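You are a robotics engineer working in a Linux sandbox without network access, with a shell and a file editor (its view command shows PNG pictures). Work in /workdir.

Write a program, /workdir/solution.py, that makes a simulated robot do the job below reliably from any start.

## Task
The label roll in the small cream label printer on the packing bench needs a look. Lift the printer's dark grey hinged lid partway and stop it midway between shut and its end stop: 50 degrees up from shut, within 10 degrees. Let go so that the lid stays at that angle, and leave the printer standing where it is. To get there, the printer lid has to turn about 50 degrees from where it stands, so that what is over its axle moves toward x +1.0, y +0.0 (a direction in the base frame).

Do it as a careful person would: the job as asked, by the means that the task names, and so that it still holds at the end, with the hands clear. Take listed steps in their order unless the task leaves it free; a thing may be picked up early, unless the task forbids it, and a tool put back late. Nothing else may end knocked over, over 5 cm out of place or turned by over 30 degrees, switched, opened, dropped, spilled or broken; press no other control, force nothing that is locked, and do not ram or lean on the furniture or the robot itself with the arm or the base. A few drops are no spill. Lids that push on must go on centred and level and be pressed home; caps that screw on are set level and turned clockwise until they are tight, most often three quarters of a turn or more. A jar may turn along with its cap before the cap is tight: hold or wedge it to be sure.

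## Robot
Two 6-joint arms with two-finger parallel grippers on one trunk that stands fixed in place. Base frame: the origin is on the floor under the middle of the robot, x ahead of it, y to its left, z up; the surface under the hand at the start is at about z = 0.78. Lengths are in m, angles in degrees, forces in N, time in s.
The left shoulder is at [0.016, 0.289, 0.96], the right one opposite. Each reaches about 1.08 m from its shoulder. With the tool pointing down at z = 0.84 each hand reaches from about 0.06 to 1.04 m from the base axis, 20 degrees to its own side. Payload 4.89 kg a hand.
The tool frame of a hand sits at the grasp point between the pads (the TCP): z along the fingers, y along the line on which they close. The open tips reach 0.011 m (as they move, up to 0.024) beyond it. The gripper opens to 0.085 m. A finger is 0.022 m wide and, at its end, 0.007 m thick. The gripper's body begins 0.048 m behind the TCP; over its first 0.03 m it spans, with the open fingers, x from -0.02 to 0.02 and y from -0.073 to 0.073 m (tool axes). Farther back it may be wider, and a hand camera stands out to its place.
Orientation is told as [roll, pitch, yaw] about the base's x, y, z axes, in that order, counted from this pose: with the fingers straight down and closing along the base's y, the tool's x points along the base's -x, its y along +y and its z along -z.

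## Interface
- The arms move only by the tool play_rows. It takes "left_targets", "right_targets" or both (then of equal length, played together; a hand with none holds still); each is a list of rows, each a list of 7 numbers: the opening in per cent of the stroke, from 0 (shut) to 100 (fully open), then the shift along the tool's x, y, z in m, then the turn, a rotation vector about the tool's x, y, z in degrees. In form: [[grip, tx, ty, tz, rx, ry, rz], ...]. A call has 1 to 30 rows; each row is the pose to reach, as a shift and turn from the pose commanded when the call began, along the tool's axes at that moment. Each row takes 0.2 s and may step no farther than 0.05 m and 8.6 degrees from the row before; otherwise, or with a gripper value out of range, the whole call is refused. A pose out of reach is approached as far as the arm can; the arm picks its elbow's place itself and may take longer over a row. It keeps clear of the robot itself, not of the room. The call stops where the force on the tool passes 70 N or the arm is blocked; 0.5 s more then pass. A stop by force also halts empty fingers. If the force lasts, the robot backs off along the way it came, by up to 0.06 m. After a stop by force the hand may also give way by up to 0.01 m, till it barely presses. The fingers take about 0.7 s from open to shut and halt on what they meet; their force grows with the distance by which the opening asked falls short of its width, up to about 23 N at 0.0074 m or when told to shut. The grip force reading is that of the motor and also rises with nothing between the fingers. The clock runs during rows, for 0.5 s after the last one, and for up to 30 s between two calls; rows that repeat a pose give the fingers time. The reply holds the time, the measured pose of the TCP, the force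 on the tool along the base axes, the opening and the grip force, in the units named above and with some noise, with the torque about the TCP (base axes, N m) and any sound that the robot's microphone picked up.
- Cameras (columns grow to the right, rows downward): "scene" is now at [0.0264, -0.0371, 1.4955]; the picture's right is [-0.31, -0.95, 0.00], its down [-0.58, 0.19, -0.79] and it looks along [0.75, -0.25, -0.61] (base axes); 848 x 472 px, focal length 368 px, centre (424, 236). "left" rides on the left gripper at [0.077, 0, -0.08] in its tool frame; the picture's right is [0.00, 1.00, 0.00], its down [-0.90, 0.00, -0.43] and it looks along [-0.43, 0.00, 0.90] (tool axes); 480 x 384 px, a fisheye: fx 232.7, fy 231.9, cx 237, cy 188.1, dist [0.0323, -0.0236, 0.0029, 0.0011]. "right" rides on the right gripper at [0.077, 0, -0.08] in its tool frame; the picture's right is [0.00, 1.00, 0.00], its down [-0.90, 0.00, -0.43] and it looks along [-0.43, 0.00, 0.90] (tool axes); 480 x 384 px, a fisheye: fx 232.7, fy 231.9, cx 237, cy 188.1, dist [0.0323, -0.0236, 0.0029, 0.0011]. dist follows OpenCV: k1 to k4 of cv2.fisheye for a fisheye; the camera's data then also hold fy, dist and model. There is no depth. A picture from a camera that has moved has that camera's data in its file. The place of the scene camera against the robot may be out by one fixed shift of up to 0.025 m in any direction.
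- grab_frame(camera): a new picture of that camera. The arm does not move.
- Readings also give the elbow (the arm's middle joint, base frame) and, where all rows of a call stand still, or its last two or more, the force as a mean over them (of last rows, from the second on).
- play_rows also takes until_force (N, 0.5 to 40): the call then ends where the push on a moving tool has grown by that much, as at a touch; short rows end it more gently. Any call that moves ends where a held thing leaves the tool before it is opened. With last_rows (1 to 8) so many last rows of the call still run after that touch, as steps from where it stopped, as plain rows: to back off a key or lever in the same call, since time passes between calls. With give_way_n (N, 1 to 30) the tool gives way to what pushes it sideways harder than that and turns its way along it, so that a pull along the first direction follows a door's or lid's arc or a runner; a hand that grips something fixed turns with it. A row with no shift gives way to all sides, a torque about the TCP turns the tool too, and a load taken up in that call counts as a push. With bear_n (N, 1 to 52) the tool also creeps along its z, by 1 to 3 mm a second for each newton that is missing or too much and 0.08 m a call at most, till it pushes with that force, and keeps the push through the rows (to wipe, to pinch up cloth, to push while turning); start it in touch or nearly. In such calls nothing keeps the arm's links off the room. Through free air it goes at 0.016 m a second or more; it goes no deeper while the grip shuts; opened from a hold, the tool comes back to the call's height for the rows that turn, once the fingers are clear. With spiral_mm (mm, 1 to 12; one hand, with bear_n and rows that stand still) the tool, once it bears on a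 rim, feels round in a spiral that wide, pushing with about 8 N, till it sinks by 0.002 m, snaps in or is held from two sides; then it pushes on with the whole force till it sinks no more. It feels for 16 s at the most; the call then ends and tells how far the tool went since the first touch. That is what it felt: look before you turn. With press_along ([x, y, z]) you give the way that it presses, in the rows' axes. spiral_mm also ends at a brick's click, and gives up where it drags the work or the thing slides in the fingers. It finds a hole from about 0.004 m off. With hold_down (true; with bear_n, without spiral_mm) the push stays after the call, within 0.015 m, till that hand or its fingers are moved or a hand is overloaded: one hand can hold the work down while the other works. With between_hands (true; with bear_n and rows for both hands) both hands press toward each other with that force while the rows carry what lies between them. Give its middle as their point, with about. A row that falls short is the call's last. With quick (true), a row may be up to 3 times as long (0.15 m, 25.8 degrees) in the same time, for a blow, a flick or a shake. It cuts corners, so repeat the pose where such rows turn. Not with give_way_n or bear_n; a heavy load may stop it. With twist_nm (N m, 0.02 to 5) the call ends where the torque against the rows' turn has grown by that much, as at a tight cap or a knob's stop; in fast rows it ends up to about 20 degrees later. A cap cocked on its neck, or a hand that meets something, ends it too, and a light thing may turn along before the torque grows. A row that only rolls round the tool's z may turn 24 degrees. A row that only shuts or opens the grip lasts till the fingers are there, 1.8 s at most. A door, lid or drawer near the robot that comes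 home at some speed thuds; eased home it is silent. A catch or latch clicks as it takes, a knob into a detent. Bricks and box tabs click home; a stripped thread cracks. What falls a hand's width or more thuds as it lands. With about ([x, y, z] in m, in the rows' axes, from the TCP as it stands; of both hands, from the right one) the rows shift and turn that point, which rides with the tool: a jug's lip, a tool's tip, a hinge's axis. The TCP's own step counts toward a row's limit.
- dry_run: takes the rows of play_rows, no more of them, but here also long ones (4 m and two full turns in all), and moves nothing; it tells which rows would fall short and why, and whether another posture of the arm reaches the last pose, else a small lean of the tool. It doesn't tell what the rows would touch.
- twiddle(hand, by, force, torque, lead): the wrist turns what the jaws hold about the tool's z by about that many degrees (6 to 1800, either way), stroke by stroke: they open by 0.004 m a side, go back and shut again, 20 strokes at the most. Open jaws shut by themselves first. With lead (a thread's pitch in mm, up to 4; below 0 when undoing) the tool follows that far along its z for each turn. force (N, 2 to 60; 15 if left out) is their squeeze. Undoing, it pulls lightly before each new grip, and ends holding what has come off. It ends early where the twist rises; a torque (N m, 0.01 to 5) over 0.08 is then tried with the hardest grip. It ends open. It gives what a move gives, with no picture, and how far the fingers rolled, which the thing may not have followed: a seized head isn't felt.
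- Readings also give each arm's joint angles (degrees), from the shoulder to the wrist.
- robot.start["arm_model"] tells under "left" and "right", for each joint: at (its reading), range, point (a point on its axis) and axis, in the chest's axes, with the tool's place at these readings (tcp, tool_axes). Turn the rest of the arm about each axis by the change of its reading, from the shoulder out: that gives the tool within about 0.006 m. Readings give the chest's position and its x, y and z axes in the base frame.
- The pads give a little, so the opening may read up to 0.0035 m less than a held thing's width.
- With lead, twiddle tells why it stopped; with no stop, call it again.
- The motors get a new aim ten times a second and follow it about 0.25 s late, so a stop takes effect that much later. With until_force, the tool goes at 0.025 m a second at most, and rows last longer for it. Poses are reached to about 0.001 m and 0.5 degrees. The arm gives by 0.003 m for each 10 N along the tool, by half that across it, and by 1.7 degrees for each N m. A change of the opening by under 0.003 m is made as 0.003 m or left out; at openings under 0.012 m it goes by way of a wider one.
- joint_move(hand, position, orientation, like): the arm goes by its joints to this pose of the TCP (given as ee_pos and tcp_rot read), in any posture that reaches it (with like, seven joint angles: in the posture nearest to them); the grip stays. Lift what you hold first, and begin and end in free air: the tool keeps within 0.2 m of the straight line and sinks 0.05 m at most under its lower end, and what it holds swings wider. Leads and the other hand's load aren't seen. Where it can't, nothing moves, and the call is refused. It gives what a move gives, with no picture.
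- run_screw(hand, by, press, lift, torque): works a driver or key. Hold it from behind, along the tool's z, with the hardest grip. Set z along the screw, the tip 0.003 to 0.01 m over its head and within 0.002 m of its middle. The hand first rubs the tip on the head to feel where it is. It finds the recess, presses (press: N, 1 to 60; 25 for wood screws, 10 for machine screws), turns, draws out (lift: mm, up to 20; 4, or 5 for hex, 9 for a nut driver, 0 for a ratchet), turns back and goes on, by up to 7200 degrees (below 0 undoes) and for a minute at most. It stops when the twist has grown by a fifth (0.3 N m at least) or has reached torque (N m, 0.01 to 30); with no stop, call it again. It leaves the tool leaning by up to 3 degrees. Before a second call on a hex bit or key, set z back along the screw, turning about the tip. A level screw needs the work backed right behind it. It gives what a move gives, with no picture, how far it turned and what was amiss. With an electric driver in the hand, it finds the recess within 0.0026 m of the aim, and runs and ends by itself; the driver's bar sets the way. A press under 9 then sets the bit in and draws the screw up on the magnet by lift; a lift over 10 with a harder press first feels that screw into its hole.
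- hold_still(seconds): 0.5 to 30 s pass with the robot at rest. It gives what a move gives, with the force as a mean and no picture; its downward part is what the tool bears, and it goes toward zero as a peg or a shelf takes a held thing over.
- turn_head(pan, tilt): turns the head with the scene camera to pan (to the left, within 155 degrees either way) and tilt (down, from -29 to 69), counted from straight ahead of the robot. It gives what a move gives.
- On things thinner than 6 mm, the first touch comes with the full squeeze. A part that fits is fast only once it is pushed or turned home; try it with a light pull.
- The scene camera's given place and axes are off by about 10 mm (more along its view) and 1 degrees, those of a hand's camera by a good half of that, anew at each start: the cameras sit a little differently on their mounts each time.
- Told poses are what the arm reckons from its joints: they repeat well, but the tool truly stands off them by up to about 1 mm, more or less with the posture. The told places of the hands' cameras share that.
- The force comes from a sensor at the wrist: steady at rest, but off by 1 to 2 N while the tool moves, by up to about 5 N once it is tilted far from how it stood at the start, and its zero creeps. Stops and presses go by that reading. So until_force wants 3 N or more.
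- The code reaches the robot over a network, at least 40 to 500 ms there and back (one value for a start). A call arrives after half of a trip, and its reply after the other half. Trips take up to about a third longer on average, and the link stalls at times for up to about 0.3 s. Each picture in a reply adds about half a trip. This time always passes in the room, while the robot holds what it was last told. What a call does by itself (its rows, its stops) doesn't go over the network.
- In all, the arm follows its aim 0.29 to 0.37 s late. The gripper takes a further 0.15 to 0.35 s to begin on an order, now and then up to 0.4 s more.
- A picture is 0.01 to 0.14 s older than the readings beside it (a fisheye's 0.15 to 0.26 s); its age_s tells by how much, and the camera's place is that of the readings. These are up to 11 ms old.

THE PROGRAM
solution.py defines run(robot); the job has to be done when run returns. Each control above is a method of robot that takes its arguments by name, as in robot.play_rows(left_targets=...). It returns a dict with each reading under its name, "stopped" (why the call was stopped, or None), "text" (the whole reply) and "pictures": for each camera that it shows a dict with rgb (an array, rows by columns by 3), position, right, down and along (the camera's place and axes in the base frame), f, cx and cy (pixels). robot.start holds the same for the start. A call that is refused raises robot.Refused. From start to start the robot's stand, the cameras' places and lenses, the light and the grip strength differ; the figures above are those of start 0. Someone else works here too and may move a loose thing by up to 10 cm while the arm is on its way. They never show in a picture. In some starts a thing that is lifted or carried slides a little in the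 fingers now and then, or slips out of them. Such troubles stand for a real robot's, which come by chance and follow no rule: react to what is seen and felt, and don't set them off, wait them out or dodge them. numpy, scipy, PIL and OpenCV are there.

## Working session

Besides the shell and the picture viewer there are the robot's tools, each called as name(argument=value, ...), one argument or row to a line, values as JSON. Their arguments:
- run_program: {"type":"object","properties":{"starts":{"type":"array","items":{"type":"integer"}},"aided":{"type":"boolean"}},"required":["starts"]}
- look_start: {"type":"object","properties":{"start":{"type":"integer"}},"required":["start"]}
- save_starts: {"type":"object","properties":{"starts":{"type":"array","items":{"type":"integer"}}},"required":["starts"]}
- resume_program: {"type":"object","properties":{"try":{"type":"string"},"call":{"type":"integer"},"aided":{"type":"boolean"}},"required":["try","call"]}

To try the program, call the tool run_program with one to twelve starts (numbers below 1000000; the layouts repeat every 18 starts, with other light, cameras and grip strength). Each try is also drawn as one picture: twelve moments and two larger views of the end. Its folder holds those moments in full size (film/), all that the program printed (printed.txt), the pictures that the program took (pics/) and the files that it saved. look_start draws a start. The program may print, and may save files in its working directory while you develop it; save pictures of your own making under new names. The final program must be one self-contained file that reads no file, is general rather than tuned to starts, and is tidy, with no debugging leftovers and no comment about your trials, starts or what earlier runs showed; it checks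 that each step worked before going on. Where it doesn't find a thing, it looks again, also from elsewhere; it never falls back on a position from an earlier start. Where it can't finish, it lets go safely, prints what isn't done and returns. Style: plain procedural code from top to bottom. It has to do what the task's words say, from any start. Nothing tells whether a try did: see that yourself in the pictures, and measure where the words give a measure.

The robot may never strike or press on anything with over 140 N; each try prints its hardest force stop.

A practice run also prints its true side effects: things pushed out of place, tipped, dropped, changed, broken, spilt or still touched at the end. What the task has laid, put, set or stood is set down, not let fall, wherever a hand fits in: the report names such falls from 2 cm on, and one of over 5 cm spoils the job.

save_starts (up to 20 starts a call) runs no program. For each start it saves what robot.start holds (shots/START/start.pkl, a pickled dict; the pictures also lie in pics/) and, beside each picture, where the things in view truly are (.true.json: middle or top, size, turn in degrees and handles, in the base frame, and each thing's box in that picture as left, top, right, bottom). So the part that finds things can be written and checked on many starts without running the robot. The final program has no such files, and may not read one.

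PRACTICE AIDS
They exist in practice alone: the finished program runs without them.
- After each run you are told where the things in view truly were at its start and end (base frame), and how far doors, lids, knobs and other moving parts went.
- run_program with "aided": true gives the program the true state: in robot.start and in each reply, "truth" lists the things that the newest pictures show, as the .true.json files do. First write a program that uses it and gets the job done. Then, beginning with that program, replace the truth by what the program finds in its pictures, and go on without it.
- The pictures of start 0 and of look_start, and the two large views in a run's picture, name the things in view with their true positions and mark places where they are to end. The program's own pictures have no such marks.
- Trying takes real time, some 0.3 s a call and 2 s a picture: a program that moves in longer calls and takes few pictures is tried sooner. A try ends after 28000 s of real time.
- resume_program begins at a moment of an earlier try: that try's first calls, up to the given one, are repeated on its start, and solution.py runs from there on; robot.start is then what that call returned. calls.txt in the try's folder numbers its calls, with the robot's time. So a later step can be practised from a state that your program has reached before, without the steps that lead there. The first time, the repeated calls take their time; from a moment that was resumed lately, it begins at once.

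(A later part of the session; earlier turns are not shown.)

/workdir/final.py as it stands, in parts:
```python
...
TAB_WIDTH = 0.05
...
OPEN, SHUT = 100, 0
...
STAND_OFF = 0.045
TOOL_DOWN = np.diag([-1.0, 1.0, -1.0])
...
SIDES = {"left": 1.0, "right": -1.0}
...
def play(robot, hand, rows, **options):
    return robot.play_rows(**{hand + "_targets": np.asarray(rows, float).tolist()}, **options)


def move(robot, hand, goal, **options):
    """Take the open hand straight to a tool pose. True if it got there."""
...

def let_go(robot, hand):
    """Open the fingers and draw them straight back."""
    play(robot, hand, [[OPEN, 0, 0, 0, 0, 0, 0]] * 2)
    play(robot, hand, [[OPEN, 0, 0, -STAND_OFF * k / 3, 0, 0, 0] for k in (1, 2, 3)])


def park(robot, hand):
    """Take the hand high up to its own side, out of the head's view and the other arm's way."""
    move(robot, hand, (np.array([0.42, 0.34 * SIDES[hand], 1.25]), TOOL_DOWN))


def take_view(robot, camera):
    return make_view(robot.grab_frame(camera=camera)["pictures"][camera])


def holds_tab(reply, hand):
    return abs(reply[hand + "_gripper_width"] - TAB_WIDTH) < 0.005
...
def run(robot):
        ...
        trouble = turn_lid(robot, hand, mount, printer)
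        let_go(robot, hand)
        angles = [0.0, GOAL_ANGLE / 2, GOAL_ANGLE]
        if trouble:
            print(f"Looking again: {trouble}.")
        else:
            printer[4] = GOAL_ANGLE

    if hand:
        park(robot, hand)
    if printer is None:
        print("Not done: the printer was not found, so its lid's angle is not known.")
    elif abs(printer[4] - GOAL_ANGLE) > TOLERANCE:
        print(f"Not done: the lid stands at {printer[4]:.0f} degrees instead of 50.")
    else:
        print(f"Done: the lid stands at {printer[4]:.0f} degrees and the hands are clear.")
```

run_program(
  starts=[1,2,3,4,5,6,7,8],
  aided=true,
)

```text
start 1: the program ran to its end; ended at 83 s after 41 calls; force stops 0; side effects: none; picture: runs/007_start1/film.png
truly, at the start (base frame, m): printer lid middle [0.947, -0.02, 0.891], turned to -0.0 degrees (shut 0.0, open 100.0)
truly, at the end (base frame, m): printer lid middle [1.0, -0.02, 0.956], turned to 50.2 degrees (shut 0.0, open 100.0)
truly, parts that move: printer lid turns from 0 (shut) to 100 (open) degrees: -0 at the start, -0 to 50.2 on the way, 50.2 at the end; printer power switch turns from 0 (shut) to 90 (open) degrees: 90 at the start, 90 to 90 on the way, 90 at the end; print button slides from 0 (shut) to 4 (open) mm: -0 at the start, -0 to -0 on the way, -0 at the end; left bench drawer slides from 0 (shut) to 380 (open) mm: 0 at the start, 0 to 0 on the way, 0 at the end; scale power key slides from 0 (shut) to 2 (open) mm: -0 at the start, -0 to -0 on the way, -0 at the end
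mode 1
 survey scene 0 [ 1.052 -0.034  0.87   0.264  0.205]
 inspect right [ 1.043 -0.023  0.867 -0.474  0.196]
Looking again: the printer is no longer where it was seen.
 inspect right [ 1.042 -0.023  0.868 -0.538  0.219]
 inspect right [ 1.043 -0.023  0.868 -0.451 50.292]
Done: the lid stands at 50 degrees and the hands are clear.

start 2: the program ran to its end; ended at 84 s after 39 calls; force stops 0; side effects: none; picture: runs/007_start2/film.png
truly, at the start (base frame, m): printer lid middle [0.897, -0.02, 0.891], turned to -0.0 degrees (shut 0.0, open 100.0); ink pad middle [0.69, 0.22, 0.788], turned -90.0 degrees
truly, at the end (base frame, m): printer lid middle [0.951, -0.02, 0.956], turned to 50.5 degrees (shut 0.0, open 100.0)
truly, parts that move: printer lid turns from 0 (shut) to 100 (open) degrees: -0 at the start, -0 to 50.5 on the way, 50.5 at the end; printer power switch turns from 0 (shut) to 90 (open) degrees: 90 at the start, 90 to 90 on the way, 90 at the end; print button slides from 0 (shut) to 4 (open) mm: -0 at the start, -0 to -0 on the way, -0 at the end; left bench drawer slides from 0 (shut) to 380 (open) mm: 0 at the start, 0 to 0 on the way, 0 at the end; scale power key slides from 0 (shut) to 2 (open) mm: -0 at the start, -0 to -0 on the way, -0 at the end
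mode 2
 survey scene 0 [ 1.014 -0.     0.869 -0.24  -0.624]
 inspect right [ 0.993 -0.02   0.866  0.18   0.303]
Looking again: the hand did not get in front of the tab.
 inspect right [ 0.992 -0.02   0.866  0.191  0.352]
 inspect right [ 0.993 -0.019  0.867  0.178 50.486]
Done: the lid stands at 50 degrees and the hands are clear.

start 3: the program ran to its end; ended at 82 s after 41 calls; force stops 0; side effects: none; picture: runs/007_start3/film.png
truly, at the start (base frame, m): printer lid middle [0.947, -0.07, 0.891], turned to -0.0 degrees (shut 0.0, open 100.0)
truly, at the end (base frame, m): printer lid middle [1.0, -0.07, 0.956], turned to 50.2 degrees (shut 0.0, open 100.0)
truly, parts that move: printer lid turns from 0 (shut) to 100 (open) degrees: -0 at the start, -0 to 50.2 on the way, 50.2 at the end; printer power switch turns from 0 (shut) to 90 (open) degrees: 90 at the start, 90 to 90 on the way, 90 at the end; print button slides from 0 (shut) to 4 (open) mm: -0 at the start, -0 to -0 on the way, -0 at the end; left bench drawer slides from 0 (shut) to 380 (open) mm: 0 at the start, 0 to 0 on the way, 0 at the end; scale power key slides from 0 (shut) to 2 (open) mm: -0 at the start, -0 to -0 on the way, -0 at the end
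mode 3
 survey scene 0 [ 1.068 -0.073  0.871 -0.929  0.564]
 inspect right [ 1.044 -0.07   0.867  0.117  0.201]
Looking again: the printer is no longer where it was seen.
 inspect right [ 1.044 -0.069  0.866  0.153  0.224]
 inspect right [ 1.043 -0.07   0.867  0.021 50.449]
Done: the lid stands at 50 degrees and the hands are clear.

start 4: the program ran to its end; ended at 85 s after 41 calls; force stops 0; side effects: none; picture: runs/007_start4/film.png
truly, at the start (base frame, m): printer lid middle [0.947, -0.02, 0.891], turned to -0.0 degrees (shut 0.0, open 100.0)
truly, at the end (base frame, m): printer lid middle [1.001, -0.02, 0.956], turned to 50.5 degrees (shut 0.0, open 100.0)
truly, parts that move: printer lid turns from 0 (shut) to 100 (open) degrees: -0 at the start, -0 to 50.5 on the way, 50.5 at the end; printer power switch turns from 0 (shut) to 90 (open) degrees: 90 at the start, 90 to 90 on the way, 90 at the end; print button slides from 0 (shut) to 4 (open) mm: -0 at the start, -0 to -0 on the way, -0 at the end; left bench drawer slides from 0 (shut) to 380 (open) mm: 0 at the start, 0 to 0 on the way, 0 at the end; scale power key slides from 0 (shut) to 2 (open) mm: -0 at the start, -0 to -0 on the way, -0 at the end; tare key slides from 0 (shut) to 2 (open) mm: -0 at the start, -0 to -0 on the way, -0 at the end
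mode 4
 survey scene 0 [ 1.06  -0.023  0.867  0.799  0.408]
 inspect right [ 1.044 -0.022  0.867 -0.197  0.001]
Looking again: the printer is no longer where it was seen.
 inspect right [ 1.044 -0.022  0.867 -0.297 -0.003]
 inspect right [ 1.044 -0.022  0.867 -0.454 50.693]
Done: the lid stands at 51 degrees and the hands are clear.

start 5: the program ran to its end; ended at 82 s after 40 calls; force stops 0; side effects: none; picture: runs/007_start5/film.png
truly, at the start (base frame, m): printer lid middle [0.897, -0.02, 0.891], turned to -0.0 degrees (shut 0.0, open 100.0)
truly, at the end (base frame, m): printer lid middle [0.95, -0.02, 0.956], turned to 50.4 degrees (shut 0.0, open 100.0)
truly, parts that move: printer lid turns from 0 (shut) to 100 (open) degrees: -0 at the start, -0 to 50.4 on the way, 50.4 at the end; print button slides from 0 (shut) to 4 (open) mm: -0 at the start, -0 to -0 on the way, -0 at the end; printer power switch turns from 0 (shut) to 90 (open) degrees: 90 at the start, 90 to 90 on the way, 90 at the end; left bench drawer slides from 0 (shut) to 380 (open) mm: 0 at the start, 0 to 0 on the way, 0 at the end; scale power key slides from 0 (shut) to 2 (open) mm: -0 at the start, -0 to -0 on the way, -0 at the end
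mode 5
 survey scene 0 [ 0.998 -0.014  0.864  0.666  1.272]
 inspect right [ 0.994 -0.019  0.866  0.33   0.283]
Looking again: the fingers missed the tab.
 inspect right [ 0.993 -0.02   0.867  0.135  0.289]
 inspect right [ 0.993 -0.02   0.868  0.057 50.296]
Done: the lid stands at 50 degrees and the hands are clear.

start 6: the program ran to its end; ended at 91 s after 40 calls; force stops 0; side effects: none; picture: runs/007_start6/film.png
truly, at the start (base frame, m): printer lid middle [0.947, -0.07, 0.891], turned to -0.0 degrees (shut 0.0, open 100.0); ink pad middle [0.74, 0.17, 0.788], turned -90.0 degrees
truly, at the end (base frame, m): printer lid middle [1.014, -0.065, 0.956], turned to 50.2 degrees (shut 0.0, open 100.0)
truly, parts that move: printer lid turns from 0 (shut) to 100 (open) degrees: -0 at the start, -0 to 50.2 on the way, 50.2 at the end; print button slides from 0 (shut) to 4 (open) mm: -0 at the start, -0 to -0 on the way, -0 at the end; printer power switch turns from 0 (shut) to 90 (open) degrees: 90 at the start, 90 to 90 on the way, 90 at the end; left bench drawer slides from 0 (shut) to 380 (open) mm: 0 at the start, 0 to 0 on the way, 0 at the end; scale power key slides from 0 (shut) to 2 (open) mm: -0 at the start, -0 to -0 on the way, -0 at the end
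mode 6
 survey scene 0 [ 1.018 -0.059  0.864  0.848  0.516]
 inspect right [ 1.044 -0.072  0.866 -0.158  0.183]
Looking again: the fingers missed the tab.
 inspect right [ 1.056 -0.068  0.867 -3.624  0.234]
 inspect right [ 1.057 -0.069  0.867 -3.674 50.477]
Done: the lid stands at 50 degrees and the hands are clear.

start 7: the program ran to its end; ended at 95 s after 45 calls; force stops 0; side effects: none; picture: runs/007_start7/film.png
truly, at the start (base frame, m): printer lid middle [0.947, -0.02, 0.891], turned to -0.0 degrees (shut 0.0, open 100.0)
truly, at the end (base frame, m): printer lid middle [1.001, -0.02, 0.956], turned to 50.5 degrees (shut 0.0, open 100.0)
truly, parts that move: printer lid turns from 0 (shut) to 100 (open) degrees: -0 at the start, -0 to 50.5 on the way, 50.5 at the end; printer power switch turns from 0 (shut) to 90 (open) degrees: 90 at the start, 90 to 90 on the way, 90 at the end; left bench drawer slides from 0 (shut) to 380 (open) mm: 0 at the start, 0 to 0 on the way, 0 at the end; print button slides from 0 (shut) to 4 (open) mm: -0 at the start, -0 to -0 on the way, -0 at the end; scale power key slides from 0 (shut) to 2 (open) mm: -0 at the start, -0 to -0 on the way, -0 at the end
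mode 7
 survey scene 0 [ 0.99   0.004  0.866  1.097 -0.692]
 inspect left [ 1.042 -0.019  0.865  0.332  0.473]
Looking again: injected.
 inspect left [ 1.041 -0.021  0.867  0.052 19.976]
 inspect left [ 1.042 -0.02   0.867 -0.071 50.94 ]
Done: the lid stands at 51 degrees and the hands are clear.

start 8: the program ran to its end; ended at 101 s after 41 calls; force stops 0; side effects: none; picture: runs/007_start8/film.png
truly, at the start (base frame, m): printer lid middle [0.897, -0.02, 0.891], turned to -0.0 degrees (shut 0.0, open 100.0); ink pad middle [0.69, 0.22, 0.788], turned -90.0 degrees
truly, at the end (base frame, m): printer lid middle [0.95, -0.02, 0.956], turned to 50.3 degrees (shut 0.0, open 100.0)
truly, parts that move: printer lid turns from 0 (shut) to 100 (open) degrees: -0 at the start, -0 to 72.1 on the way, 50.3 at the end; print button slides from 0 (shut) to 4 (open) mm: -0 at the start, -0 to -0 on the way, -0 at the end; printer power switch turns from 0 (shut) to 90 (open) degrees: 90 at the start, 90 to 90 on the way, 90 at the end; left bench drawer slides from 0 (shut) to 380 (open) mm: 0 at the start, 0 to 0 on the way, 0 at the end; scale power key slides from 0 (shut) to 2 (open) mm: -0 at the start, -0 to -0 on the way, -0 at the end
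mode 8
 survey scene 0 [ 1.005 -0.011  0.863  0.439  0.057]
 inspect right [ 0.993 -0.021  0.869 -0.038  0.215]
 inspect right [ 0.994 -0.021  0.869 -0.048 72.902]
 inspect right [ 0.994 -0.021  0.869 -0.055 50.448]
Done: the lid stands at 50 degrees and the hands are clear.
```

run_program(
  starts=[9,10,11,12,13,14,15,16,17],
  aided=true,
)

```text
start 9: the program ran to its end; ended at 64 s after 30 calls; force stops 0; side effects: none; picture: runs/008_start9/film.png
truly, at the start (base frame, m): printer lid middle [0.947, -0.07, 0.891], turned to -0.0 degrees (shut 0.0, open 100.0)
truly, at the end (base frame, m): printer lid middle [1.0, -0.07, 0.956], turned to 50.2 degrees (shut 0.0, open 100.0)
truly, parts that move: printer lid turns from 0 (shut) to 100 (open) degrees: -0 at the start, -0 to 50.2 on the way, 50.2 at the end; printer power switch turns from 0 (shut) to 90 (open) degrees: 90 at the start, 90 to 90 on the way, 90 at the end; print button slides from 0 (shut) to 4 (open) mm: -0 at the start, -0 to -0 on the way, -0 at the end; left bench drawer slides from 0 (shut) to 380 (open) mm: 0 at the start, 0 to 0 on the way, 0 at the end; scale power key slides from 0 (shut) to 2 (open) mm: -0 at the start, -0 to -0 on the way, -0 at the end
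mode 9
 survey right 0 [ 1.043 -0.073  0.861 -0.679  0.273]
 inspect right [ 1.042 -0.072  0.865 -0.317  0.411]
 inspect right [ 1.043 -0.072  0.865 -0.133 50.658]
Done: the lid stands at 51 degrees and the hands are clear.

start 10: the program ran to its end; ended at 67 s after 30 calls; force stops 0; side effects: none; picture: runs/008_start10/film.png
truly, at the start (base frame, m): printer lid middle [0.947, -0.02, 0.891], turned to -0.0 degrees (shut 0.0, open 100.0)
truly, at the end (base frame, m): printer lid middle [1.0, -0.02, 0.956], turned to 50.1 degrees (shut 0.0, open 100.0)
truly, parts that move: printer lid turns from 0 (shut) to 100 (open) degrees: -0 at the start, -0 to 50.1 on the way, 50.1 at the end; printer power switch turns from 0 (shut) to 90 (open) degrees: 90 at the start, 90 to 90 on the way, 90 at the end; print button slides from 0 (shut) to 4 (open) mm: -0 at the start, -0 to -0 on the way, -0 at the end; scale power key slides from 0 (shut) to 2 (open) mm: -0 at the start, -0 to -0 on the way, -0 at the end
mode 10
 survey left 0 [ 1.055 -0.03   0.866 -1.002 -0.111]
 inspect right [ 1.041 -0.023  0.864 -0.397  0.32 ]
 inspect right [ 1.041 -0.023  0.864 -0.373 50.502]
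Done: the lid stands at 51 degrees and the hands are clear.

start 11: the program ran to its end; ended at 72 s after 31 calls; force stops 0; side effects: none; picture: runs/008_start11/film.png
truly, at the start (base frame, m): printer lid middle [0.897, -0.02, 0.891], turned to -0.0 degrees (shut 0.0, open 100.0)
truly, at the end (base frame, m): printer lid middle [0.951, -0.02, 0.956], turned to 50.9 degrees (shut 0.0, open 100.0)
truly, parts that move: printer lid turns from 0 (shut) to 100 (open) degrees: -0 at the start, -0 to 50.9 on the way, 50.9 at the end; print button slides from 0 (shut) to 4 (open) mm: -0 at the start, -0 to -0 on the way, -0 at the end; printer power switch turns from 0 (shut) to 90 (open) degrees: 90 at the start, 90 to 90 on the way, 90 at the end; left bench drawer slides from 0 (shut) to 380 (open) mm: 0 at the start, 0 to 0 on the way, 0 at the end; scale power key slides from 0 (shut) to 2 (open) mm: -0 at the start, -0 to -0 on the way, -0 at the end
mode 11
 survey scene 0 [ 0.957 -0.011  0.864  0.302  1.146]
 inspect left [ 0.993 -0.02   0.866  0.023  0.184]
 inspect left [ 0.993 -0.021  0.866  0.03  51.106]
Done: the lid stands at 51 degrees and the hands are clear.

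start 12: the program ran to its end; ended at 65 s after 31 calls; force stops 0; side effects: none; picture: runs/008_start12/film.png
truly, at the start (base frame, m): printer lid middle [0.947, -0.07, 0.891], turned to -0.0 degrees (shut 0.0, open 100.0); ink pad middle [0.74, 0.17, 0.788], turned -90.0 degrees
truly, at the end (base frame, m): printer lid middle [1.001, -0.07, 0.956], turned to 50.5 degrees (shut 0.0, open 100.0)
truly, parts that move: printer lid turns from 0 (shut) to 100 (open) degrees: -0 at the start, -0 to 50.5 on the way, 50.5 at the end; printer power switch turns from 0 (shut) to 90 (open) degrees: 90 at the start, 90 to 90 on the way, 90 at the end; print button slides from 0 (shut) to 4 (open) mm: -0 at the start, -0 to -0 on the way, -0 at the end; scale power key slides from 0 (shut) to 2 (open) mm: -0 at the start, -0 to -0 on the way, -0 at the end; tare key slides from 0 (shut) to 2 (open) mm: -0 at the start, -0 to -0 on the way, -0 at the end; left bench drawer slides from 0 (shut) to 380 (open) mm: 0 at the start, 0 to 0 on the way, 0 at the end
mode 12
 survey scene 0 [ 1.041 -0.073  0.868  0.013  0.219]
 inspect right [ 1.043 -0.069  0.868  0.093  0.288]
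 inspect right [ 1.044 -0.069  0.867  0.012 50.922]
Done: the lid stands at 51 degrees and the hands are clear.

start 13: the program ran to its end; ended at 121 s after 51 calls; force stops 0; side effects: none; picture: runs/008_start13/film.png
truly, at the start (base frame, m): printer lid middle [0.947, -0.02, 0.891], turned to -0.0 degrees (shut 0.0, open 100.0)
truly, at the end (base frame, m): printer lid middle [1.0, -0.02, 0.956], turned to 50.3 degrees (shut 0.0, open 100.0)
truly, parts that move: printer lid turns from 0 (shut) to 100 (open) degrees: -0 at the start, -0 to 50.3 on the way, 50.3 at the end; print button slides from 0 (shut) to 4 (open) mm: -0 at the start, -0 to -0 on the way, -0 at the end; printer power switch turns from 0 (shut) to 90 (open) degrees: 90 at the start, 90 to 90 on the way, 90 at the end; left bench drawer slides from 0 (shut) to 380 (open) mm: 0 at the start, 0 to 0 on the way, 0 at the end; scale power key slides from 0 (shut) to 2 (open) mm: -0 at the start, -0 to -0 on the way, -0 at the end
mode 13
 survey scene 0 [ 1.045 -0.01   0.865  0.91   0.051]
 inspect right [ 1.044 -0.021  0.868 -0.2    0.016]
Looking again: injected.
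 survey right 0 [ 1.047 -0.014  0.867  1.125  0.897]
 inspect right [ 1.043 -0.021  0.868 -0.179 11.83 ]
 inspect right [ 1.044 -0.021  0.868 -0.167 50.659]
Done: the lid stands at 51 degrees and the hands are clear.

start 14: the program ran to its end; ended at 88 s after 41 calls; force stops 0; side effects: none; picture: runs/008_start14/film.png
truly, at the start (base frame, m): printer lid middle [0.897, -0.02, 0.891], turned to -0.0 degrees (shut 0.0, open 100.0)
truly, at the end (base frame, m): printer lid middle [0.95, -0.02, 0.956], turned to 50.3 degrees (shut 0.0, open 100.0)
truly, parts that move: printer lid turns from 0 (shut) to 100 (open) degrees: -0 at the start, -0 to 50.3 on the way, 50.3 at the end; printer power switch turns from 0 (shut) to 90 (open) degrees: 90 at the start, 90 to 90 on the way, 90 at the end; print button slides from 0 (shut) to 4 (open) mm: -0 at the start, -0 to -0 on the way, -0 at the end; left bench drawer slides from 0 (shut) to 380 (open) mm: 0 at the start, 0 to 0 on the way, 0 at the end; scale power key slides from 0 (shut) to 2 (open) mm: -0 at the start, -0 to -0 on the way, -0 at the end
mode 14
 survey scene 0 [ 1.036 -0.061  0.867 -1.115 -2.01 ]
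 inspect right [ 0.992 -0.021  0.867 -0.35   0.215]
 survey right 0 [ 0.998 -0.024  0.863 -0.302 50.879]
 inspect right [ 0.992 -0.022  0.867 -0.455 50.485]
Done: the lid stands at 50 degrees and the hands are clear.

start 15: the program ran to its end; ended at 82 s after 39 calls; force stops 0; side effects: none; picture: runs/008_start15/film.png
truly, at the start (base frame, m): printer lid middle [0.947, -0.02, 0.891], turned to -0.0 degrees (shut 0.0, open 100.0); ink pad middle [0.74, 0.22, 0.788], turned -90.0 degrees; inspection card middle [0.72, 0.03, 0.78], turned -86.0 degrees
truly, at the end (base frame, m): printer lid middle [1.002, -0.021, 0.956], turned to 50.6 degrees (shut 0.0, open 100.0)
truly, parts that move: printer lid turns from 0 (shut) to 100 (open) degrees: -0 at the start, -0 to 50.6 on the way, 50.6 at the end; print button slides from 0 (shut) to 4 (open) mm: -0 at the start, -0 to -0 on the way, -0 at the end; printer power switch turns from 0 (shut) to 90 (open) degrees: 90 at the start, 90 to 90 on the way, 90 at the end; left bench drawer slides from 0 (shut) to 380 (open) mm: 0 at the start, 0 to 0 on the way, 0 at the end; scale power key slides from 0 (shut) to 2 (open) mm: -0 at the start, -0 to -0 on the way, -0 at the end
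mode 15
 survey scene 0 [ 1.044  0.     0.866 -0.086 -0.156]
 inspect left [ 1.043 -0.02   0.864 -0.003  0.417]
Looking again: the fingers did not get beside the tab.
 inspect left [ 1.044 -0.021  0.864 -0.134  0.471]
 inspect left [ 1.043 -0.02   0.865  0.43  50.996]
Done: the lid stands at 51 degrees and the hands are clear.

start 16: the program ran to its end; ended at 61 s after 31 calls; force stops 0; side effects: none; picture: runs/008_start16/film.png
truly, at the start (base frame, m): printer lid middle [0.897, -0.02, 0.891], turned to -0.0 degrees (shut 0.0, open 100.0)
truly, at the end (base frame, m): printer lid middle [0.95, -0.02, 0.956], turned to 50.7 degrees (shut 0.0, open 100.0)
truly, parts that move: printer lid turns from 0 (shut) to 100 (open) degrees: -0 at the start, -0 to 50.7 on the way, 50.7 at the end; print button slides from 0 (shut) to 4 (open) mm: -0 at the start, -0 to -0 on the way, -0 at the end; printer power switch turns from 0 (shut) to 90 (open) degrees: 90 at the start, 90 to 90 on the way, 90 at the end; left bench drawer slides from 0 (shut) to 380 (open) mm: 0 at the start, 0 to 0 on the way, 0 at the end; scale power key slides from 0 (shut) to 2 (open) mm: -0 at the start, -0 to -0 on the way, -0 at the end
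mode 16
 survey scene 0 [ 1.01  -0.032  0.869 -1.139  0.263]
 inspect right [ 0.994 -0.021  0.87   0.004  0.092]
 inspect right [ 0.994 -0.02   0.87   0.403 50.747]
Done: the lid stands at 51 degrees and the hands are clear.

start 17: the program ran to its end; ended at 71 s after 31 calls; force stops 0; side effects: none; picture: runs/008_start17/film.png
truly, at the start (base frame, m): printer lid middle [0.897, -0.02, 0.891], turned to -0.0 degrees (shut 0.0, open 100.0); ink pad middle [0.69, 0.22, 0.788], turned -90.0 degrees; scale power key middle [0.665, -0.44, 0.822], slid to -0.0 (shut 0.0, open 0.002); inspection card middle [0.67, 0.03, 0.78], turned -86.0 degrees
truly, at the end (base frame, m): printer lid middle [0.951, -0.02, 0.956], turned to 50.7 degrees (shut 0.0, open 100.0)
truly, parts that move: printer lid turns from 0 (shut) to 100 (open) degrees: -0 at the start, -0 to 50.7 on the way, 50.7 at the end; scale power key slides from 0 (shut) to 2 (open) mm: -0 at the start, -0 to -0 on the way, -0 at the end; printer power switch turns from 0 (shut) to 90 (open) degrees: 90 at the start, 90 to 90 on the way, 90 at the end; print button slides from 0 (shut) to 4 (open) mm: -0 at the start, -0 to -0 on the way, -0 at the end; left bench drawer slides from 0 (shut) to 380 (open) mm: 0 at the start, 0 to 0 on the way, 0 at the end
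mode 17
 survey scene 0 [ 1.01   0.003  0.869  0.761 -0.142]
 inspect right [ 0.994 -0.02   0.87   0.031 -0.054]
 inspect right [ 0.994 -0.02   0.871  0.071 50.419]
Done: the lid stands at 50 degrees and the hands are clear.
```

```bash
cd /workdir && cp final.py solution.py && python3 - <<'EOF'
s=open('solution.py').read()
old=s[s.index('def let_go'):s.index('def take_view')]
new='''def let_go(robot, hand):
    """Open the fingers and, once they are open, draw them straight back. True if that worked."""
    for _ in range(3):
        reply = play(robot, hand, [[OPEN, 0, 0, 0, 0, 0, 0]] * 2)
        if reply[hand + "_gripper_width"] > TAB_WIDTH + 0.015:
            rows = [[OPEN, 0, 0, -STAND_OFF * k / 3, 0, 0, 0] for k in (1, 2, 3)]
            return not play(robot, hand, rows)["stopped"]
    return False


def park(robot, hand):
    """Take the hand high up to its own side, out of the head's view. True if it got there."""
    return move(robot, hand, (np.array([0.42, 0.34 * SIDES[hand], 1.25]), TOOL_DOWN))


'''
s=s.replace(old,new)
s=s.replace('''        let_go(robot, hand)
        angles =''','''        if not let_go(robot, hand):
            print("Not done: the hand did not come free of the lid, whose angle is not checked.")
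            return
        angles =''')
s=s.replace('''    if hand:
        park(robot, hand)
    if printer is None:''','''    hands_clear = hand is None or park(robot, hand)
    if printer is None:''')
s=s.replace('''    else:
        print(f"Done:''','''    elif not hands_clear:
        print(f"Not done: the lid stands at {printer[4]:.0f} degrees, but the hand is not parked.")
    else:
        print(f"Done:''')
open('solution.py','w').write(s)
EOF
awk 'length>100' solution.py; python3 -c "import solution"; python3 -m pyflakes solution.py 2>&1 | head; sed -n '1,52p;276,460p' solution.py; cp solution.py final.py
```

```text
python3.13: No module named pyflakes
"""Lift the label printer's lid to 50 degrees and let go.

The printer is found by matching the outlines of its dark parts to the pictures. One hand
pinches the tab on the lid's front by its two ends and leads it round the hinge. The lid's
angle is then measured in a new picture and corrected where needed.

A printer pose is [x, y, z, yaw, lid angle]: the middle of the hinge in the base frame (m) and
two angles (degrees). The printer's own axes start at the hinge: x to its back, z up.
A tool pose is (position, rotation matrix).
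"""
import cv2
import numpy as np
from scipy.ndimage import map_coordinates
from scipy.optimize import least_squares
from scipy.spatial.transform import Rotation

GOAL_ANGLE = 50.0
GOOD_ENOUGH = 5.0
TOLERANCE = 10.0
ROUNDS = 10

BENCH_Z = 0.78
REACH_MIDDLE, REACH_SPANS = np.array([0.95, 0.0]), (0.25, 0.4)  # the part of the bench searched
HINGE_Z = BENCH_Z + 0.087
TAB_WIDTH = 0.05
TAB_POINT = np.array([-0.1965, 0.0, 0.016])
CREAM_FRONT = np.array([[-0.187, y, -0.015] for y in (-0.05, -0.035, 0.035, 0.05)])
LEAST_MATCH = 0.55
LEAST_CLOSE_MATCH = 0.35  # from close by, part of the body is out of the picture

OPEN, SHUT = 100, 0
TOUCH_FORCE = 6.0
LIFT_FORCE = 12.0
STAND_OFF = 0.045
TOOL_DOWN = np.diag([-1.0, 1.0, -1.0])
PINCH_POINT = np.array([-0.007, 0.0, 0.016])  # on the pads at the tab's width, in tool axes
CAMERA_PLACE = np.array([0.077, 0.0, -0.08])
CAMERA_AXES = np.array([[0.0, 1.0, 0.0], [-0.903, 0.0, -0.43], [-0.43, 0.0, 0.903]])
SIDES = {"left": 1.0, "right": -1.0}

# Where the bench is looked over from, in turn: the camera and the head's pan.
LOOKOUTS = [("scene", 0), ("right", 0), ("left", 0), ("scene", 20), ("scene", -20)]

# Edges of an open finger pad that the hand camera sees against the room, in tool axes:
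# from, to, outward direction, number of samples.
PAD_EDGES = [
    ([-0.0117, 0.0432, -0.024], [-0.0117, 0.0432, 0.007], [-1, -1, 0], 14),
    ([-0.007, 0.0432, 0.0106], [0.006, 0.0432, 0.0106], [0, -1, 1], 8),
    ([0.0094, 0.044, 0.0084], [0.0094, 0.048, 0.0084], [1, 0, 1], 6),
    ([0.0094, 0.0503, 0.005], [0.0094, 0.0503, 0.009], [1, 1, 0], 3),
]

    return printer, (share + printer_scores(view, printer, np.zeros((1, 3)))[0]) / 2


def best_printer(view, candidates):
    """The candidate that matches best once it is fitted; None if none matches well."""
    fits = [refine_printer(view, printer, [0.01, 0.01, 0.003, 5.0, 3.0], (6, 5, 4, 3, 2))
            for printer in candidates]
    printer, match = max(fits, key=lambda fit: fit[1])
    return printer if match > LEAST_MATCH else None


def confirm_printer(view, printer):
    """The printer pose fitted to a close view; None if another place matches clearly better."""
    rivals = search_printer(view, printer[:2], (0.11, 0.11), [printer[3]], [printer[4]])
    fits = [refine_printer(view, pose, [0.003, 0.003, 0.003, 0.5, 1.0], (9, 7, 5, 3, 2))
            for pose in [printer] + rivals]
    printer, match = fits[0]
    best_match = max(fit[1] for fit in fits)
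    return printer if match > max(LEAST_CLOSE_MATCH, best_match - 0.06) else None


# ---------------------------------------------------------------- moves

def settled_pose(robot, hand):
    reply = robot.hold_still(seconds=0.5)
    return np.array(reply[hand + "_ee_pos"]), turn("xyz", reply[hand + "_tcp_rot"]) @ TOOL_DOWN


def row(grip, start, goal):
    """The row that leads from one tool pose to another."""
    shift = start[1].T @ (goal[0] - start[0])
    twist = Rotation.from_matrix(start[1].T @ goal[1]).as_rotvec(degrees=True)
    return np.r_[grip, shift, twist]


def play(robot, hand, rows, **options):
    return robot.play_rows(**{hand + "_targets": np.asarray(rows, float).tolist()}, **options)


def move(robot, hand, goal, **options):
    """Take the open hand straight to a tool pose. True if it got there."""
    whole = row(OPEN, settled_pose(robot, hand), goal)
    count = int(max(np.linalg.norm(whole[1:4]) / 0.035, np.linalg.norm(whole[4:]) / 7.0)) + 1
    rows = [[OPEN, *(whole[1:] * share)] for share in np.linspace(0, 1, min(count, 30) + 1)[1:]]
    reply = play(robot, hand, rows, **options)
    return not reply["stopped"] and np.linalg.norm(reply[hand + "_ee_pos"] - goal[0]) < 0.006


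def let_go(robot, hand):
    """Open the fingers and, once they are open, draw them straight back. True if that worked."""
    for _ in range(3):
        reply = play(robot, hand, [[OPEN, 0, 0, 0, 0, 0, 0]] * 2)
        if reply[hand + "_gripper_width"] > TAB_WIDTH + 0.015:
            rows = [[OPEN, 0, 0, -STAND_OFF * k / 3, 0, 0, 0] for k in (1, 2, 3)]
            return not play(robot, hand, rows)["stopped"]
    return False


def park(robot, hand):
    """Take the hand high up to its own side, out of the head's view. True if it got there."""
    return move(robot, hand, (np.array([0.42, 0.34 * SIDES[hand], 1.25]), TOOL_DOWN))


def take_view(robot, camera):
    return make_view(robot.grab_frame(camera=camera)["pictures"][camera])


def holds_tab(reply, hand):
    return abs(reply[hand + "_gripper_width"] - TAB_WIDTH) < 0.005


# ---------------------------------------------------------------- steps

def survey(robot, camera, pan, angles):
    """Look over the bench within the arms' reach. A rough printer pose, or None."""
    for hand in SIDES:
        park(robot, hand)
    if camera == "scene":
        robot.turn_head(pan=pan, tilt=35)
    else:
        move(robot, camera, (np.array([0.55, 0.12 * SIDES[camera], 1.2]),
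                             turn("y", -40.0) @ TOOL_DOWN))
    robot.hold_still(seconds=0.5)
    view = take_view(robot, camera)
    if camera != "scene":
        park(robot, camera)
    candidates = search_printer(view, REACH_MIDDLE, REACH_SPANS, range(-36, 37, 12), angles)
    return best_printer(view, candidates)


def inspect(robot, hand, printer):
    """Measure the printer from in front of it. Its pose and the camera's mount, or None twice."""
    for swing in (0, 0, 15, -15):
        move(robot, hand, overview_pose(printer, swing))
        tool = settled_pose(robot, hand)
        view = take_view(robot, hand)
        mount = calibrate_mount(view)
        if mount is not None:
            view = mounted(view, mount, tool)
        yaws = printer[3] + np.arange(-32, 33, 8)
        candidates = search_printer(view, printer[:2], (0.14, 0.14), yaws, [printer[4]])
        candidates += search_printer(view, printer[:2], (0.0, 0.0), [printer[3]], range(0, 101, 2))
        found = best_printer(view, candidates)
        if found is None:
            continue
        centred = np.linalg.norm(found[:2] - printer[:2]) < 0.03 and abs(found[3] - printer[3]) < 8
        if centred and mount is not None:
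            return found, mount
        printer = found
    return None, None


def turn_lid(robot, hand, mount, printer):
    """Pinch the tab and lead the lid to its goal. What went amiss, or None."""
    if not move(robot, hand, pinch_pose(printer, printer[4], STAND_OFF), until_force=TOUCH_FORCE):
        return "the hand did not get in front of the tab"
    tool = settled_pose(robot, hand)
    printer = confirm_printer(mounted(take_view(robot, hand), mount, tool), printer)
    if printer is None:
        return "the printer is no longer where it was seen"

    pinch = pinch_pose(printer, printer[4])
    if not move(robot, hand, pinch, until_force=TOUCH_FORCE):
        return "the fingers did not get beside the tab"
    if not holds_tab(play(robot, hand, [[SHUT, 0, 0, 0, 0, 0, 0]] * 2), hand):
        return "the fingers missed the tab"

    count = int(abs(GOAL_ANGLE - printer[4]) / 2.0) + 1
    angles = np.linspace(printer[4], GOAL_ANGLE, min(count, 30) + 1)[1:]
    rows = [row(SHUT, pinch, pinch_pose(printer, angle)) for angle in angles]
    reply = play(robot, hand, rows, until_force=LIFT_FORCE)
    if not holds_tab(reply, hand):
        return "the tab slipped out of the fingers"
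    if reply["stopped"]:
        return f"the lift was stopped ({reply['stopped']})"
    return None


def run(robot):
    printer, hand, surveys, angles = None, None, 0, [0.0]
    for rounds_left in reversed(range(ROUNDS)):
        if printer is None:
            printer = survey(robot, *LOOKOUTS[surveys % len(LOOKOUTS)], angles)
            surveys += 1
            if printer is None:
                continue
            hand = "left" if printer[1] > 0 else "right"

        printer, mount = inspect(robot, hand, printer)
        if printer is None:
            continue
        if abs(printer[4] - GOAL_ANGLE) <= GOOD_ENOUGH or not rounds_left:
            break

        trouble = turn_lid(robot, hand, mount, printer)
        if not let_go(robot, hand):
            print("Not done: the hand did not come free of the lid, whose angle is not checked.")
            return
        angles = [0.0, GOAL_ANGLE / 2, GOAL_ANGLE]
        if trouble:
            print(f"Looking again: {trouble}.")
        else:
            printer[4] = GOAL_ANGLE

    hands_clear = hand is None or park(robot, hand)
    if printer is None:
        print("Not done: the printer was not found, so its lid's angle is not known.")
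    elif abs(printer[4] - GOAL_ANGLE) > TOLERANCE:
        print(f"Not done: the lid stands at {printer[4]:.0f} degrees instead of 50.")
    elif not hands_clear:
        print(f"Not done: the lid stands at {printer[4]:.0f} degrees, but the hand is not parked.")
    else:
        print(f"Done: the lid stands at {printer[4]:.0f} degrees and the hands are clear.")
```

run_program(
  starts=[203,1417,2938,5021,7764,10335,23456,48111,77002,131313,400871,905550],
)

```text
start 203: the program ran to its end; ended at 59 s after 27 calls; force stops 0; side effects: none; picture: runs/009_start203/film.png
truly, at the start (base frame, m): printer lid middle [0.897, -0.02, 0.891], turned to -0.0 degrees (shut 0.0, open 100.0)
truly, at the end (base frame, m): printer lid middle [0.951, -0.02, 0.956], turned to 50.6 degrees (shut 0.0, open 100.0)
truly, parts that move: printer lid turns from 0 (shut) to 100 (open) degrees: -0 at the start, -0 to 50.6 on the way, 50.6 at the end; print button slides from 0 (shut) to 4 (open) mm: -0 at the start, -0 to -0 on the way, -0 at the end; printer power switch turns from 0 (shut) to 90 (open) degrees: 90 at the start, 90 to 90 on the way, 90 at the end; left bench drawer slides from 0 (shut) to 380 (open) mm: 0 at the start, 0 to 0 on the way, 0 at the end; scale power key slides from 0 (shut) to 2 (open) mm: -0 at the start, -0 to -0 on the way, -0 at the end
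Done: the lid stands at 51 degrees and the hands are clear.

start 1417: the program ran to its end; ended at 57 s after 27 calls; force stops 0; side effects: none; picture: runs/009_start1417/film.png
truly, at the start (base frame, m): printer lid middle [0.947, -0.02, 0.891], turned to -0.0 degrees (shut 0.0, open 100.0)
truly, at the end (base frame, m): printer lid middle [1.001, -0.02, 0.956], turned to 50.3 degrees (shut 0.0, open 100.0)
truly, parts that move: printer lid turns from 0 (shut) to 100 (open) degrees: -0 at the start, -0 to 50.3 on the way, 50.3 at the end; printer power switch turns from 0 (shut) to 90 (open) degrees: 90 at the start, 90 to 90 on the way, 90 at the end; print button slides from 0 (shut) to 4 (open) mm: -0 at the start, -0 to -0 on the way, -0 at the end; left bench drawer slides from 0 (shut) to 380 (open) mm: 0 at the start, 0 to 0 on the way, 0 at the end; scale power key slides from 0 (shut) to 2 (open) mm: -0 at the start, -0 to -0 on the way, -0 at the end
Done: the lid stands at 51 degrees and the hands are clear.

start 2938: the program ran to its end; ended at 69 s after 27 calls; force stops 0; side effects: none; picture: runs/009_start2938/film.png
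truly, at the start (base frame, m): printer lid middle [0.947, -0.02, 0.891], turned to -0.0 degrees (shut 0.0, open 100.0); ink pad middle [0.74, 0.22, 0.788], turned -90.0 degrees
truly, at the end (base frame, m): printer lid middle [1.0, -0.02, 0.956], turned to 50.3 degrees (shut 0.0, open 100.0)
truly, parts that move: printer lid turns from 0 (shut) to 100 (open) degrees: -0 at the start, -0 to 50.3 on the way, 50.3 at the end; printer power switch turns from 0 (shut) to 90 (open) degrees: 90 at the start, 90 to 90 on the way, 90 at the end; print button slides from 0 (shut) to 4 (open) mm: -0 at the start, -0 to -0 on the way, -0 at the end; left bench drawer slides from 0 (shut) to 380 (open) mm: 0 at the start, 0 to 0 on the way, 0 at the end; scale power key slides from 0 (shut) to 2 (open) mm: -0 at the start, -0 to -0 on the way, -0 at the end
Done: the lid stands at 50 degrees and the hands are clear.

start 5021: the program ran to its end; ended at 57 s after 27 calls; force stops 0; side effects: none; picture: runs/009_start5021/film.png
truly, at the start (base frame, m): printer lid middle [0.897, -0.02, 0.891], turned to -0.0 degrees (shut 0.0, open 100.0); scale power key middle [0.665, -0.44, 0.822], slid to -0.0 (shut 0.0, open 0.002); tare key middle [0.665, -0.48, 0.822], slid to -0.0 (shut 0.0, open 0.002)
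truly, at the end (base frame, m): printer lid middle [0.951, -0.02, 0.956], turned to 50.5 degrees (shut 0.0, open 100.0)
truly, parts that move: printer lid turns from 0 (shut) to 100 (open) degrees: -0 at the start, -0 to 50.5 on the way, 50.5 at the end; scale power key slides from 0 (shut) to 2 (open) mm: -0 at the start, -0 to -0 on the way, -0 at the end; tare key slides from 0 (shut) to 2 (open) mm: -0 at the start, -0 to -0 on the way, -0 at the end; printer power switch turns from 0 (shut) to 90 (open) degrees: 90 at the start, 90 to 90 on the way, 90 at the end; print button slides from 0 (shut) to 4 (open) mm: -0 at the start, -0 to -0 on the way, -0 at the end; left bench drawer slides from 0 (shut) to 380 (open) mm: 0 at the start, 0 to 0 on the way, 0 at the end
Done: the lid stands at 50 degrees and the hands are clear.

start 7764: the program ran to its end; ended at 57 s after 27 calls; force stops 0; side effects: none; picture: runs/009_start7764/film.png
truly, at the start (base frame, m): printer lid middle [0.947, -0.07, 0.891], turned to -0.0 degrees (shut 0.0, open 100.0)
truly, at the end (base frame, m): printer lid middle [1.0, -0.07, 0.956], turned to 50.1 degrees (shut 0.0, open 100.0)
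truly, parts that move: printer lid turns from 0 (shut) to 100 (open) degrees: -0 at the start, -0 to 50.1 on the way, 50.1 at the end; print button slides from 0 (shut) to 4 (open) mm: -0 at the start, -0 to -0 on the way, -0 at the end; printer power switch turns from 0 (shut) to 90 (open) degrees: 90 at the start, 90 to 90 on the way, 90 at the end; left bench drawer slides from 0 (shut) to 380 (open) mm: 0 at the start, 0 to 0 on the way, 0 at the end; scale power key slides from 0 (shut) to 2 (open) mm: -0 at the start, -0 to -0 on the way, -0 at the end
Done: the lid stands at 51 degrees and the hands are clear.

start 10335: the program ran to its end; ended at 56 s after 27 calls; force stops 0; side effects: none; picture: runs/009_start10335/film.png
truly, at the start (base frame, m): printer lid middle [0.947, -0.07, 0.891], turned to -0.0 degrees (shut 0.0, open 100.0); scale power key middle [0.715, -0.49, 0.822], slid to -0.0 (shut 0.0, open 0.002); tare key middle [0.715, -0.53, 0.822], slid to -0.0 (shut 0.0, open 0.002)
truly, at the end (base frame, m): printer lid middle [1.0, -0.07, 0.956], turned to 50.2 degrees (shut 0.0, open 100.0)
truly, parts that move: printer lid turns from 0 (shut) to 100 (open) degrees: -0 at the start, -0 to 50.2 on the way, 50.2 at the end; scale power key slides from 0 (shut) to 2 (open) mm: -0 at the start, -0 to -0 on the way, -0 at the end; tare key slides from 0 (shut) to 2 (open) mm: -0 at the start, -0 to -0 on the way, -0 at the end; printer power switch turns from 0 (shut) to 90 (open) degrees: 90 at the start, 90 to 90 on the way, 90 at the end; print button slides from 0 (shut) to 4 (open) mm: -0 at the start, -0 to -0 on the way, -0 at the end; left bench drawer slides from 0 (shut) to 380 (open) mm: 0 at the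 start, 0 to 0 on the way, 0 at the end
Done: the lid stands at 50 degrees and the hands are clear.

start 23456: the program ran to its end; ended at 62 s after 31 calls; force stops 0; side effects: none; picture: runs/009_start23456/film.png
truly, at the start (base frame, m): printer lid middle [0.897, -0.02, 0.891], turned to -0.0 degrees (shut 0.0, open 100.0)
truly, at the end (base frame, m): printer lid middle [0.951, -0.02, 0.956], turned to 50.4 degrees (shut 0.0, open 100.0)
truly, parts that move: printer lid turns from 0 (shut) to 100 (open) degrees: -0 at the start, -0 to 50.4 on the way, 50.4 at the end; printer power switch turns from 0 (shut) to 90 (open) degrees: 90 at the start, 90 to 90 on the way, 90 at the end; print button slides from 0 (shut) to 4 (open) mm: -0 at the start, -0 to -0 on the way, -0 at the end; left bench drawer slides from 0 (shut) to 380 (open) mm: 0 at the start, 0 to 0 on the way, 0 at the end; scale power key slides from 0 (shut) to 2 (open) mm: -0 at the start, -0 to -0 on the way, -0 at the end
Done: the lid stands at 51 degrees and the hands are clear.

start 48111: the program ran to its end; ended at 64 s after 31 calls; force stops 0; side effects: none; picture: runs/009_start48111/film.png
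truly, at the start (base frame, m): printer lid middle [0.947, -0.02, 0.891], turned to -0.0 degrees (shut 0.0, open 100.0)
truly, at the end (base frame, m): printer lid middle [1.0, -0.02, 0.956], turned to 50.4 degrees (shut 0.0, open 100.0)
truly, parts that move: printer lid turns from 0 (shut) to 100 (open) degrees: -0 at the start, -0 to 50.4 on the way, 50.4 at the end; print button slides from 0 (shut) to 4 (open) mm: -0 at the start, -0 to -0 on the way, -0 at the end; printer power switch turns from 0 (shut) to 90 (open) degrees: 90 at the start, 90 to 90 on the way, 90 at the end; left bench drawer slides from 0 (shut) to 380 (open) mm: 0 at the start, 0 to 0 on the way, 0 at the end; scale power key slides from 0 (shut) to 2 (open) mm: -0 at the start, -0 to -0 on the way, -0 at the end
Done: the lid stands at 51 degrees and the hands are clear.

start 77002: the program ran to its end; ended at 62 s after 31 calls; force stops 0; side effects: none; picture: runs/009_start77002/film.png
truly, at the start (base frame, m): printer lid middle [0.897, -0.02, 0.891], turned to -0.0 degrees (shut 0.0, open 100.0)
truly, at the end (base frame, m): printer lid middle [0.951, -0.02, 0.956], turned to 50.5 degrees (shut 0.0, open 100.0)
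truly, parts that move: printer lid turns from 0 (shut) to 100 (open) degrees: -0 at the start, -0 to 50.5 on the way, 50.5 at the end; print button slides from 0 (shut) to 4 (open) mm: -0 at the start, -0 to -0 on the way, -0 at the end; printer power switch turns from 0 (shut) to 90 (open) degrees: 90 at the start, 90 to 90 on the way, 90 at the end; left bench drawer slides from 0 (shut) to 380 (open) mm: 0 at the start, 0 to 0 on the way, 0 at the end; scale power key slides from 0 (shut) to 2 (open) mm: -0 at the start, -0 to -0 on the way, -0 at the end
Done: the lid stands at 50 degrees and the hands are clear.

start 131313: the program ran to its end; ended at 60 s after 27 calls; force stops 0; side effects: none; picture: runs/009_start131313/film.png
truly, at the start (base frame, m): printer lid middle [0.947, -0.07, 0.891], turned to -0.0 degrees (shut 0.0, open 100.0); ink pad middle [0.74, 0.17, 0.788], turned -90.0 degrees
truly, at the end (base frame, m): printer lid middle [1.0, -0.07, 0.956], turned to 50.4 degrees (shut 0.0, open 100.0)
truly, parts that move: printer lid turns from 0 (shut) to 100 (open) degrees: -0 at the start, -0 to 50.4 on the way, 50.4 at the end; printer power switch turns from 0 (shut) to 90 (open) degrees: 90 at the start, 90 to 90 on the way, 90 at the end; print button slides from 0 (shut) to 4 (open) mm: -0 at the start, -0 to -0 on the way, -0 at the end; left bench drawer slides from 0 (shut) to 380 (open) mm: 0 at the start, 0 to 0 on the way, 0 at the end; scale power key slides from 0 (shut) to 2 (open) mm: -0 at the start, -0 to -0 on the way, -0 at the end
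Done: the lid stands at 51 degrees and the hands are clear.

start 400871: the program ran to its end; ended at 56 s after 27 calls; force stops 0; side effects: none; picture: runs/009_start400871/film.png
truly, at the start (base frame, m): printer lid middle [0.897, -0.02, 0.891], turned to -0.0 degrees (shut 0.0, open 100.0); ink pad middle [0.69, 0.22, 0.788], turned -90.0 degrees
truly, at the end (base frame, m): printer lid middle [0.95, -0.02, 0.956], turned to 50.2 degrees (shut 0.0, open 100.0)
truly, parts that move: printer lid turns from 0 (shut) to 100 (open) degrees: -0 at the start, -0 to 50.2 on the way, 50.2 at the end; print button slides from 0 (shut) to 4 (open) mm: -0 at the start, -0 to -0 on the way, -0 at the end; printer power switch turns from 0 (shut) to 90 (open) degrees: 90 at the start, 90 to 90 on the way, 90 at the end; left bench drawer slides from 0 (shut) to 380 (open) mm: 0 at the start, 0 to 0 on the way, 0 at the end; scale power key slides from 0 (shut) to 2 (open) mm: -0 at the start, -0 to -0 on the way, -0 at the end
Done: the lid stands at 50 degrees and the hands are clear.

start 905550: the program ran to its end; ended at 60 s after 27 calls; force stops 0; side effects: none; picture: runs/009_start905550/film.png
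truly, at the start (base frame, m): printer lid middle [0.947, -0.07, 0.891], turned to -0.0 degrees (shut 0.0, open 100.0)
truly, at the end (base frame, m): printer lid middle [1.001, -0.07, 0.956], turned to 50.4 degrees (shut 0.0, open 100.0)
truly, parts that move: printer lid turns from 0 (shut) to 100 (open) degrees: -0 at the start, -0 to 50.4 on the way, 50.4 at the end; printer power switch turns from 0 (shut) to 90 (open) degrees: 90 at the start, 90 to 90 on the way, 90 at the end; print button slides from 0 (shut) to 4 (open) mm: -0 at the start, -0 to -0 on the way, -0 at the end; left bench drawer slides from 0 (shut) to 380 (open) mm: 0 at the start, 0 to 0 on the way, 0 at the end; scale power key slides from 0 (shut) to 2 (open) mm: -0 at the start, -0 to -0 on the way, -0 at the end
Done: the lid stands at 51 degrees and the hands are clear.
```

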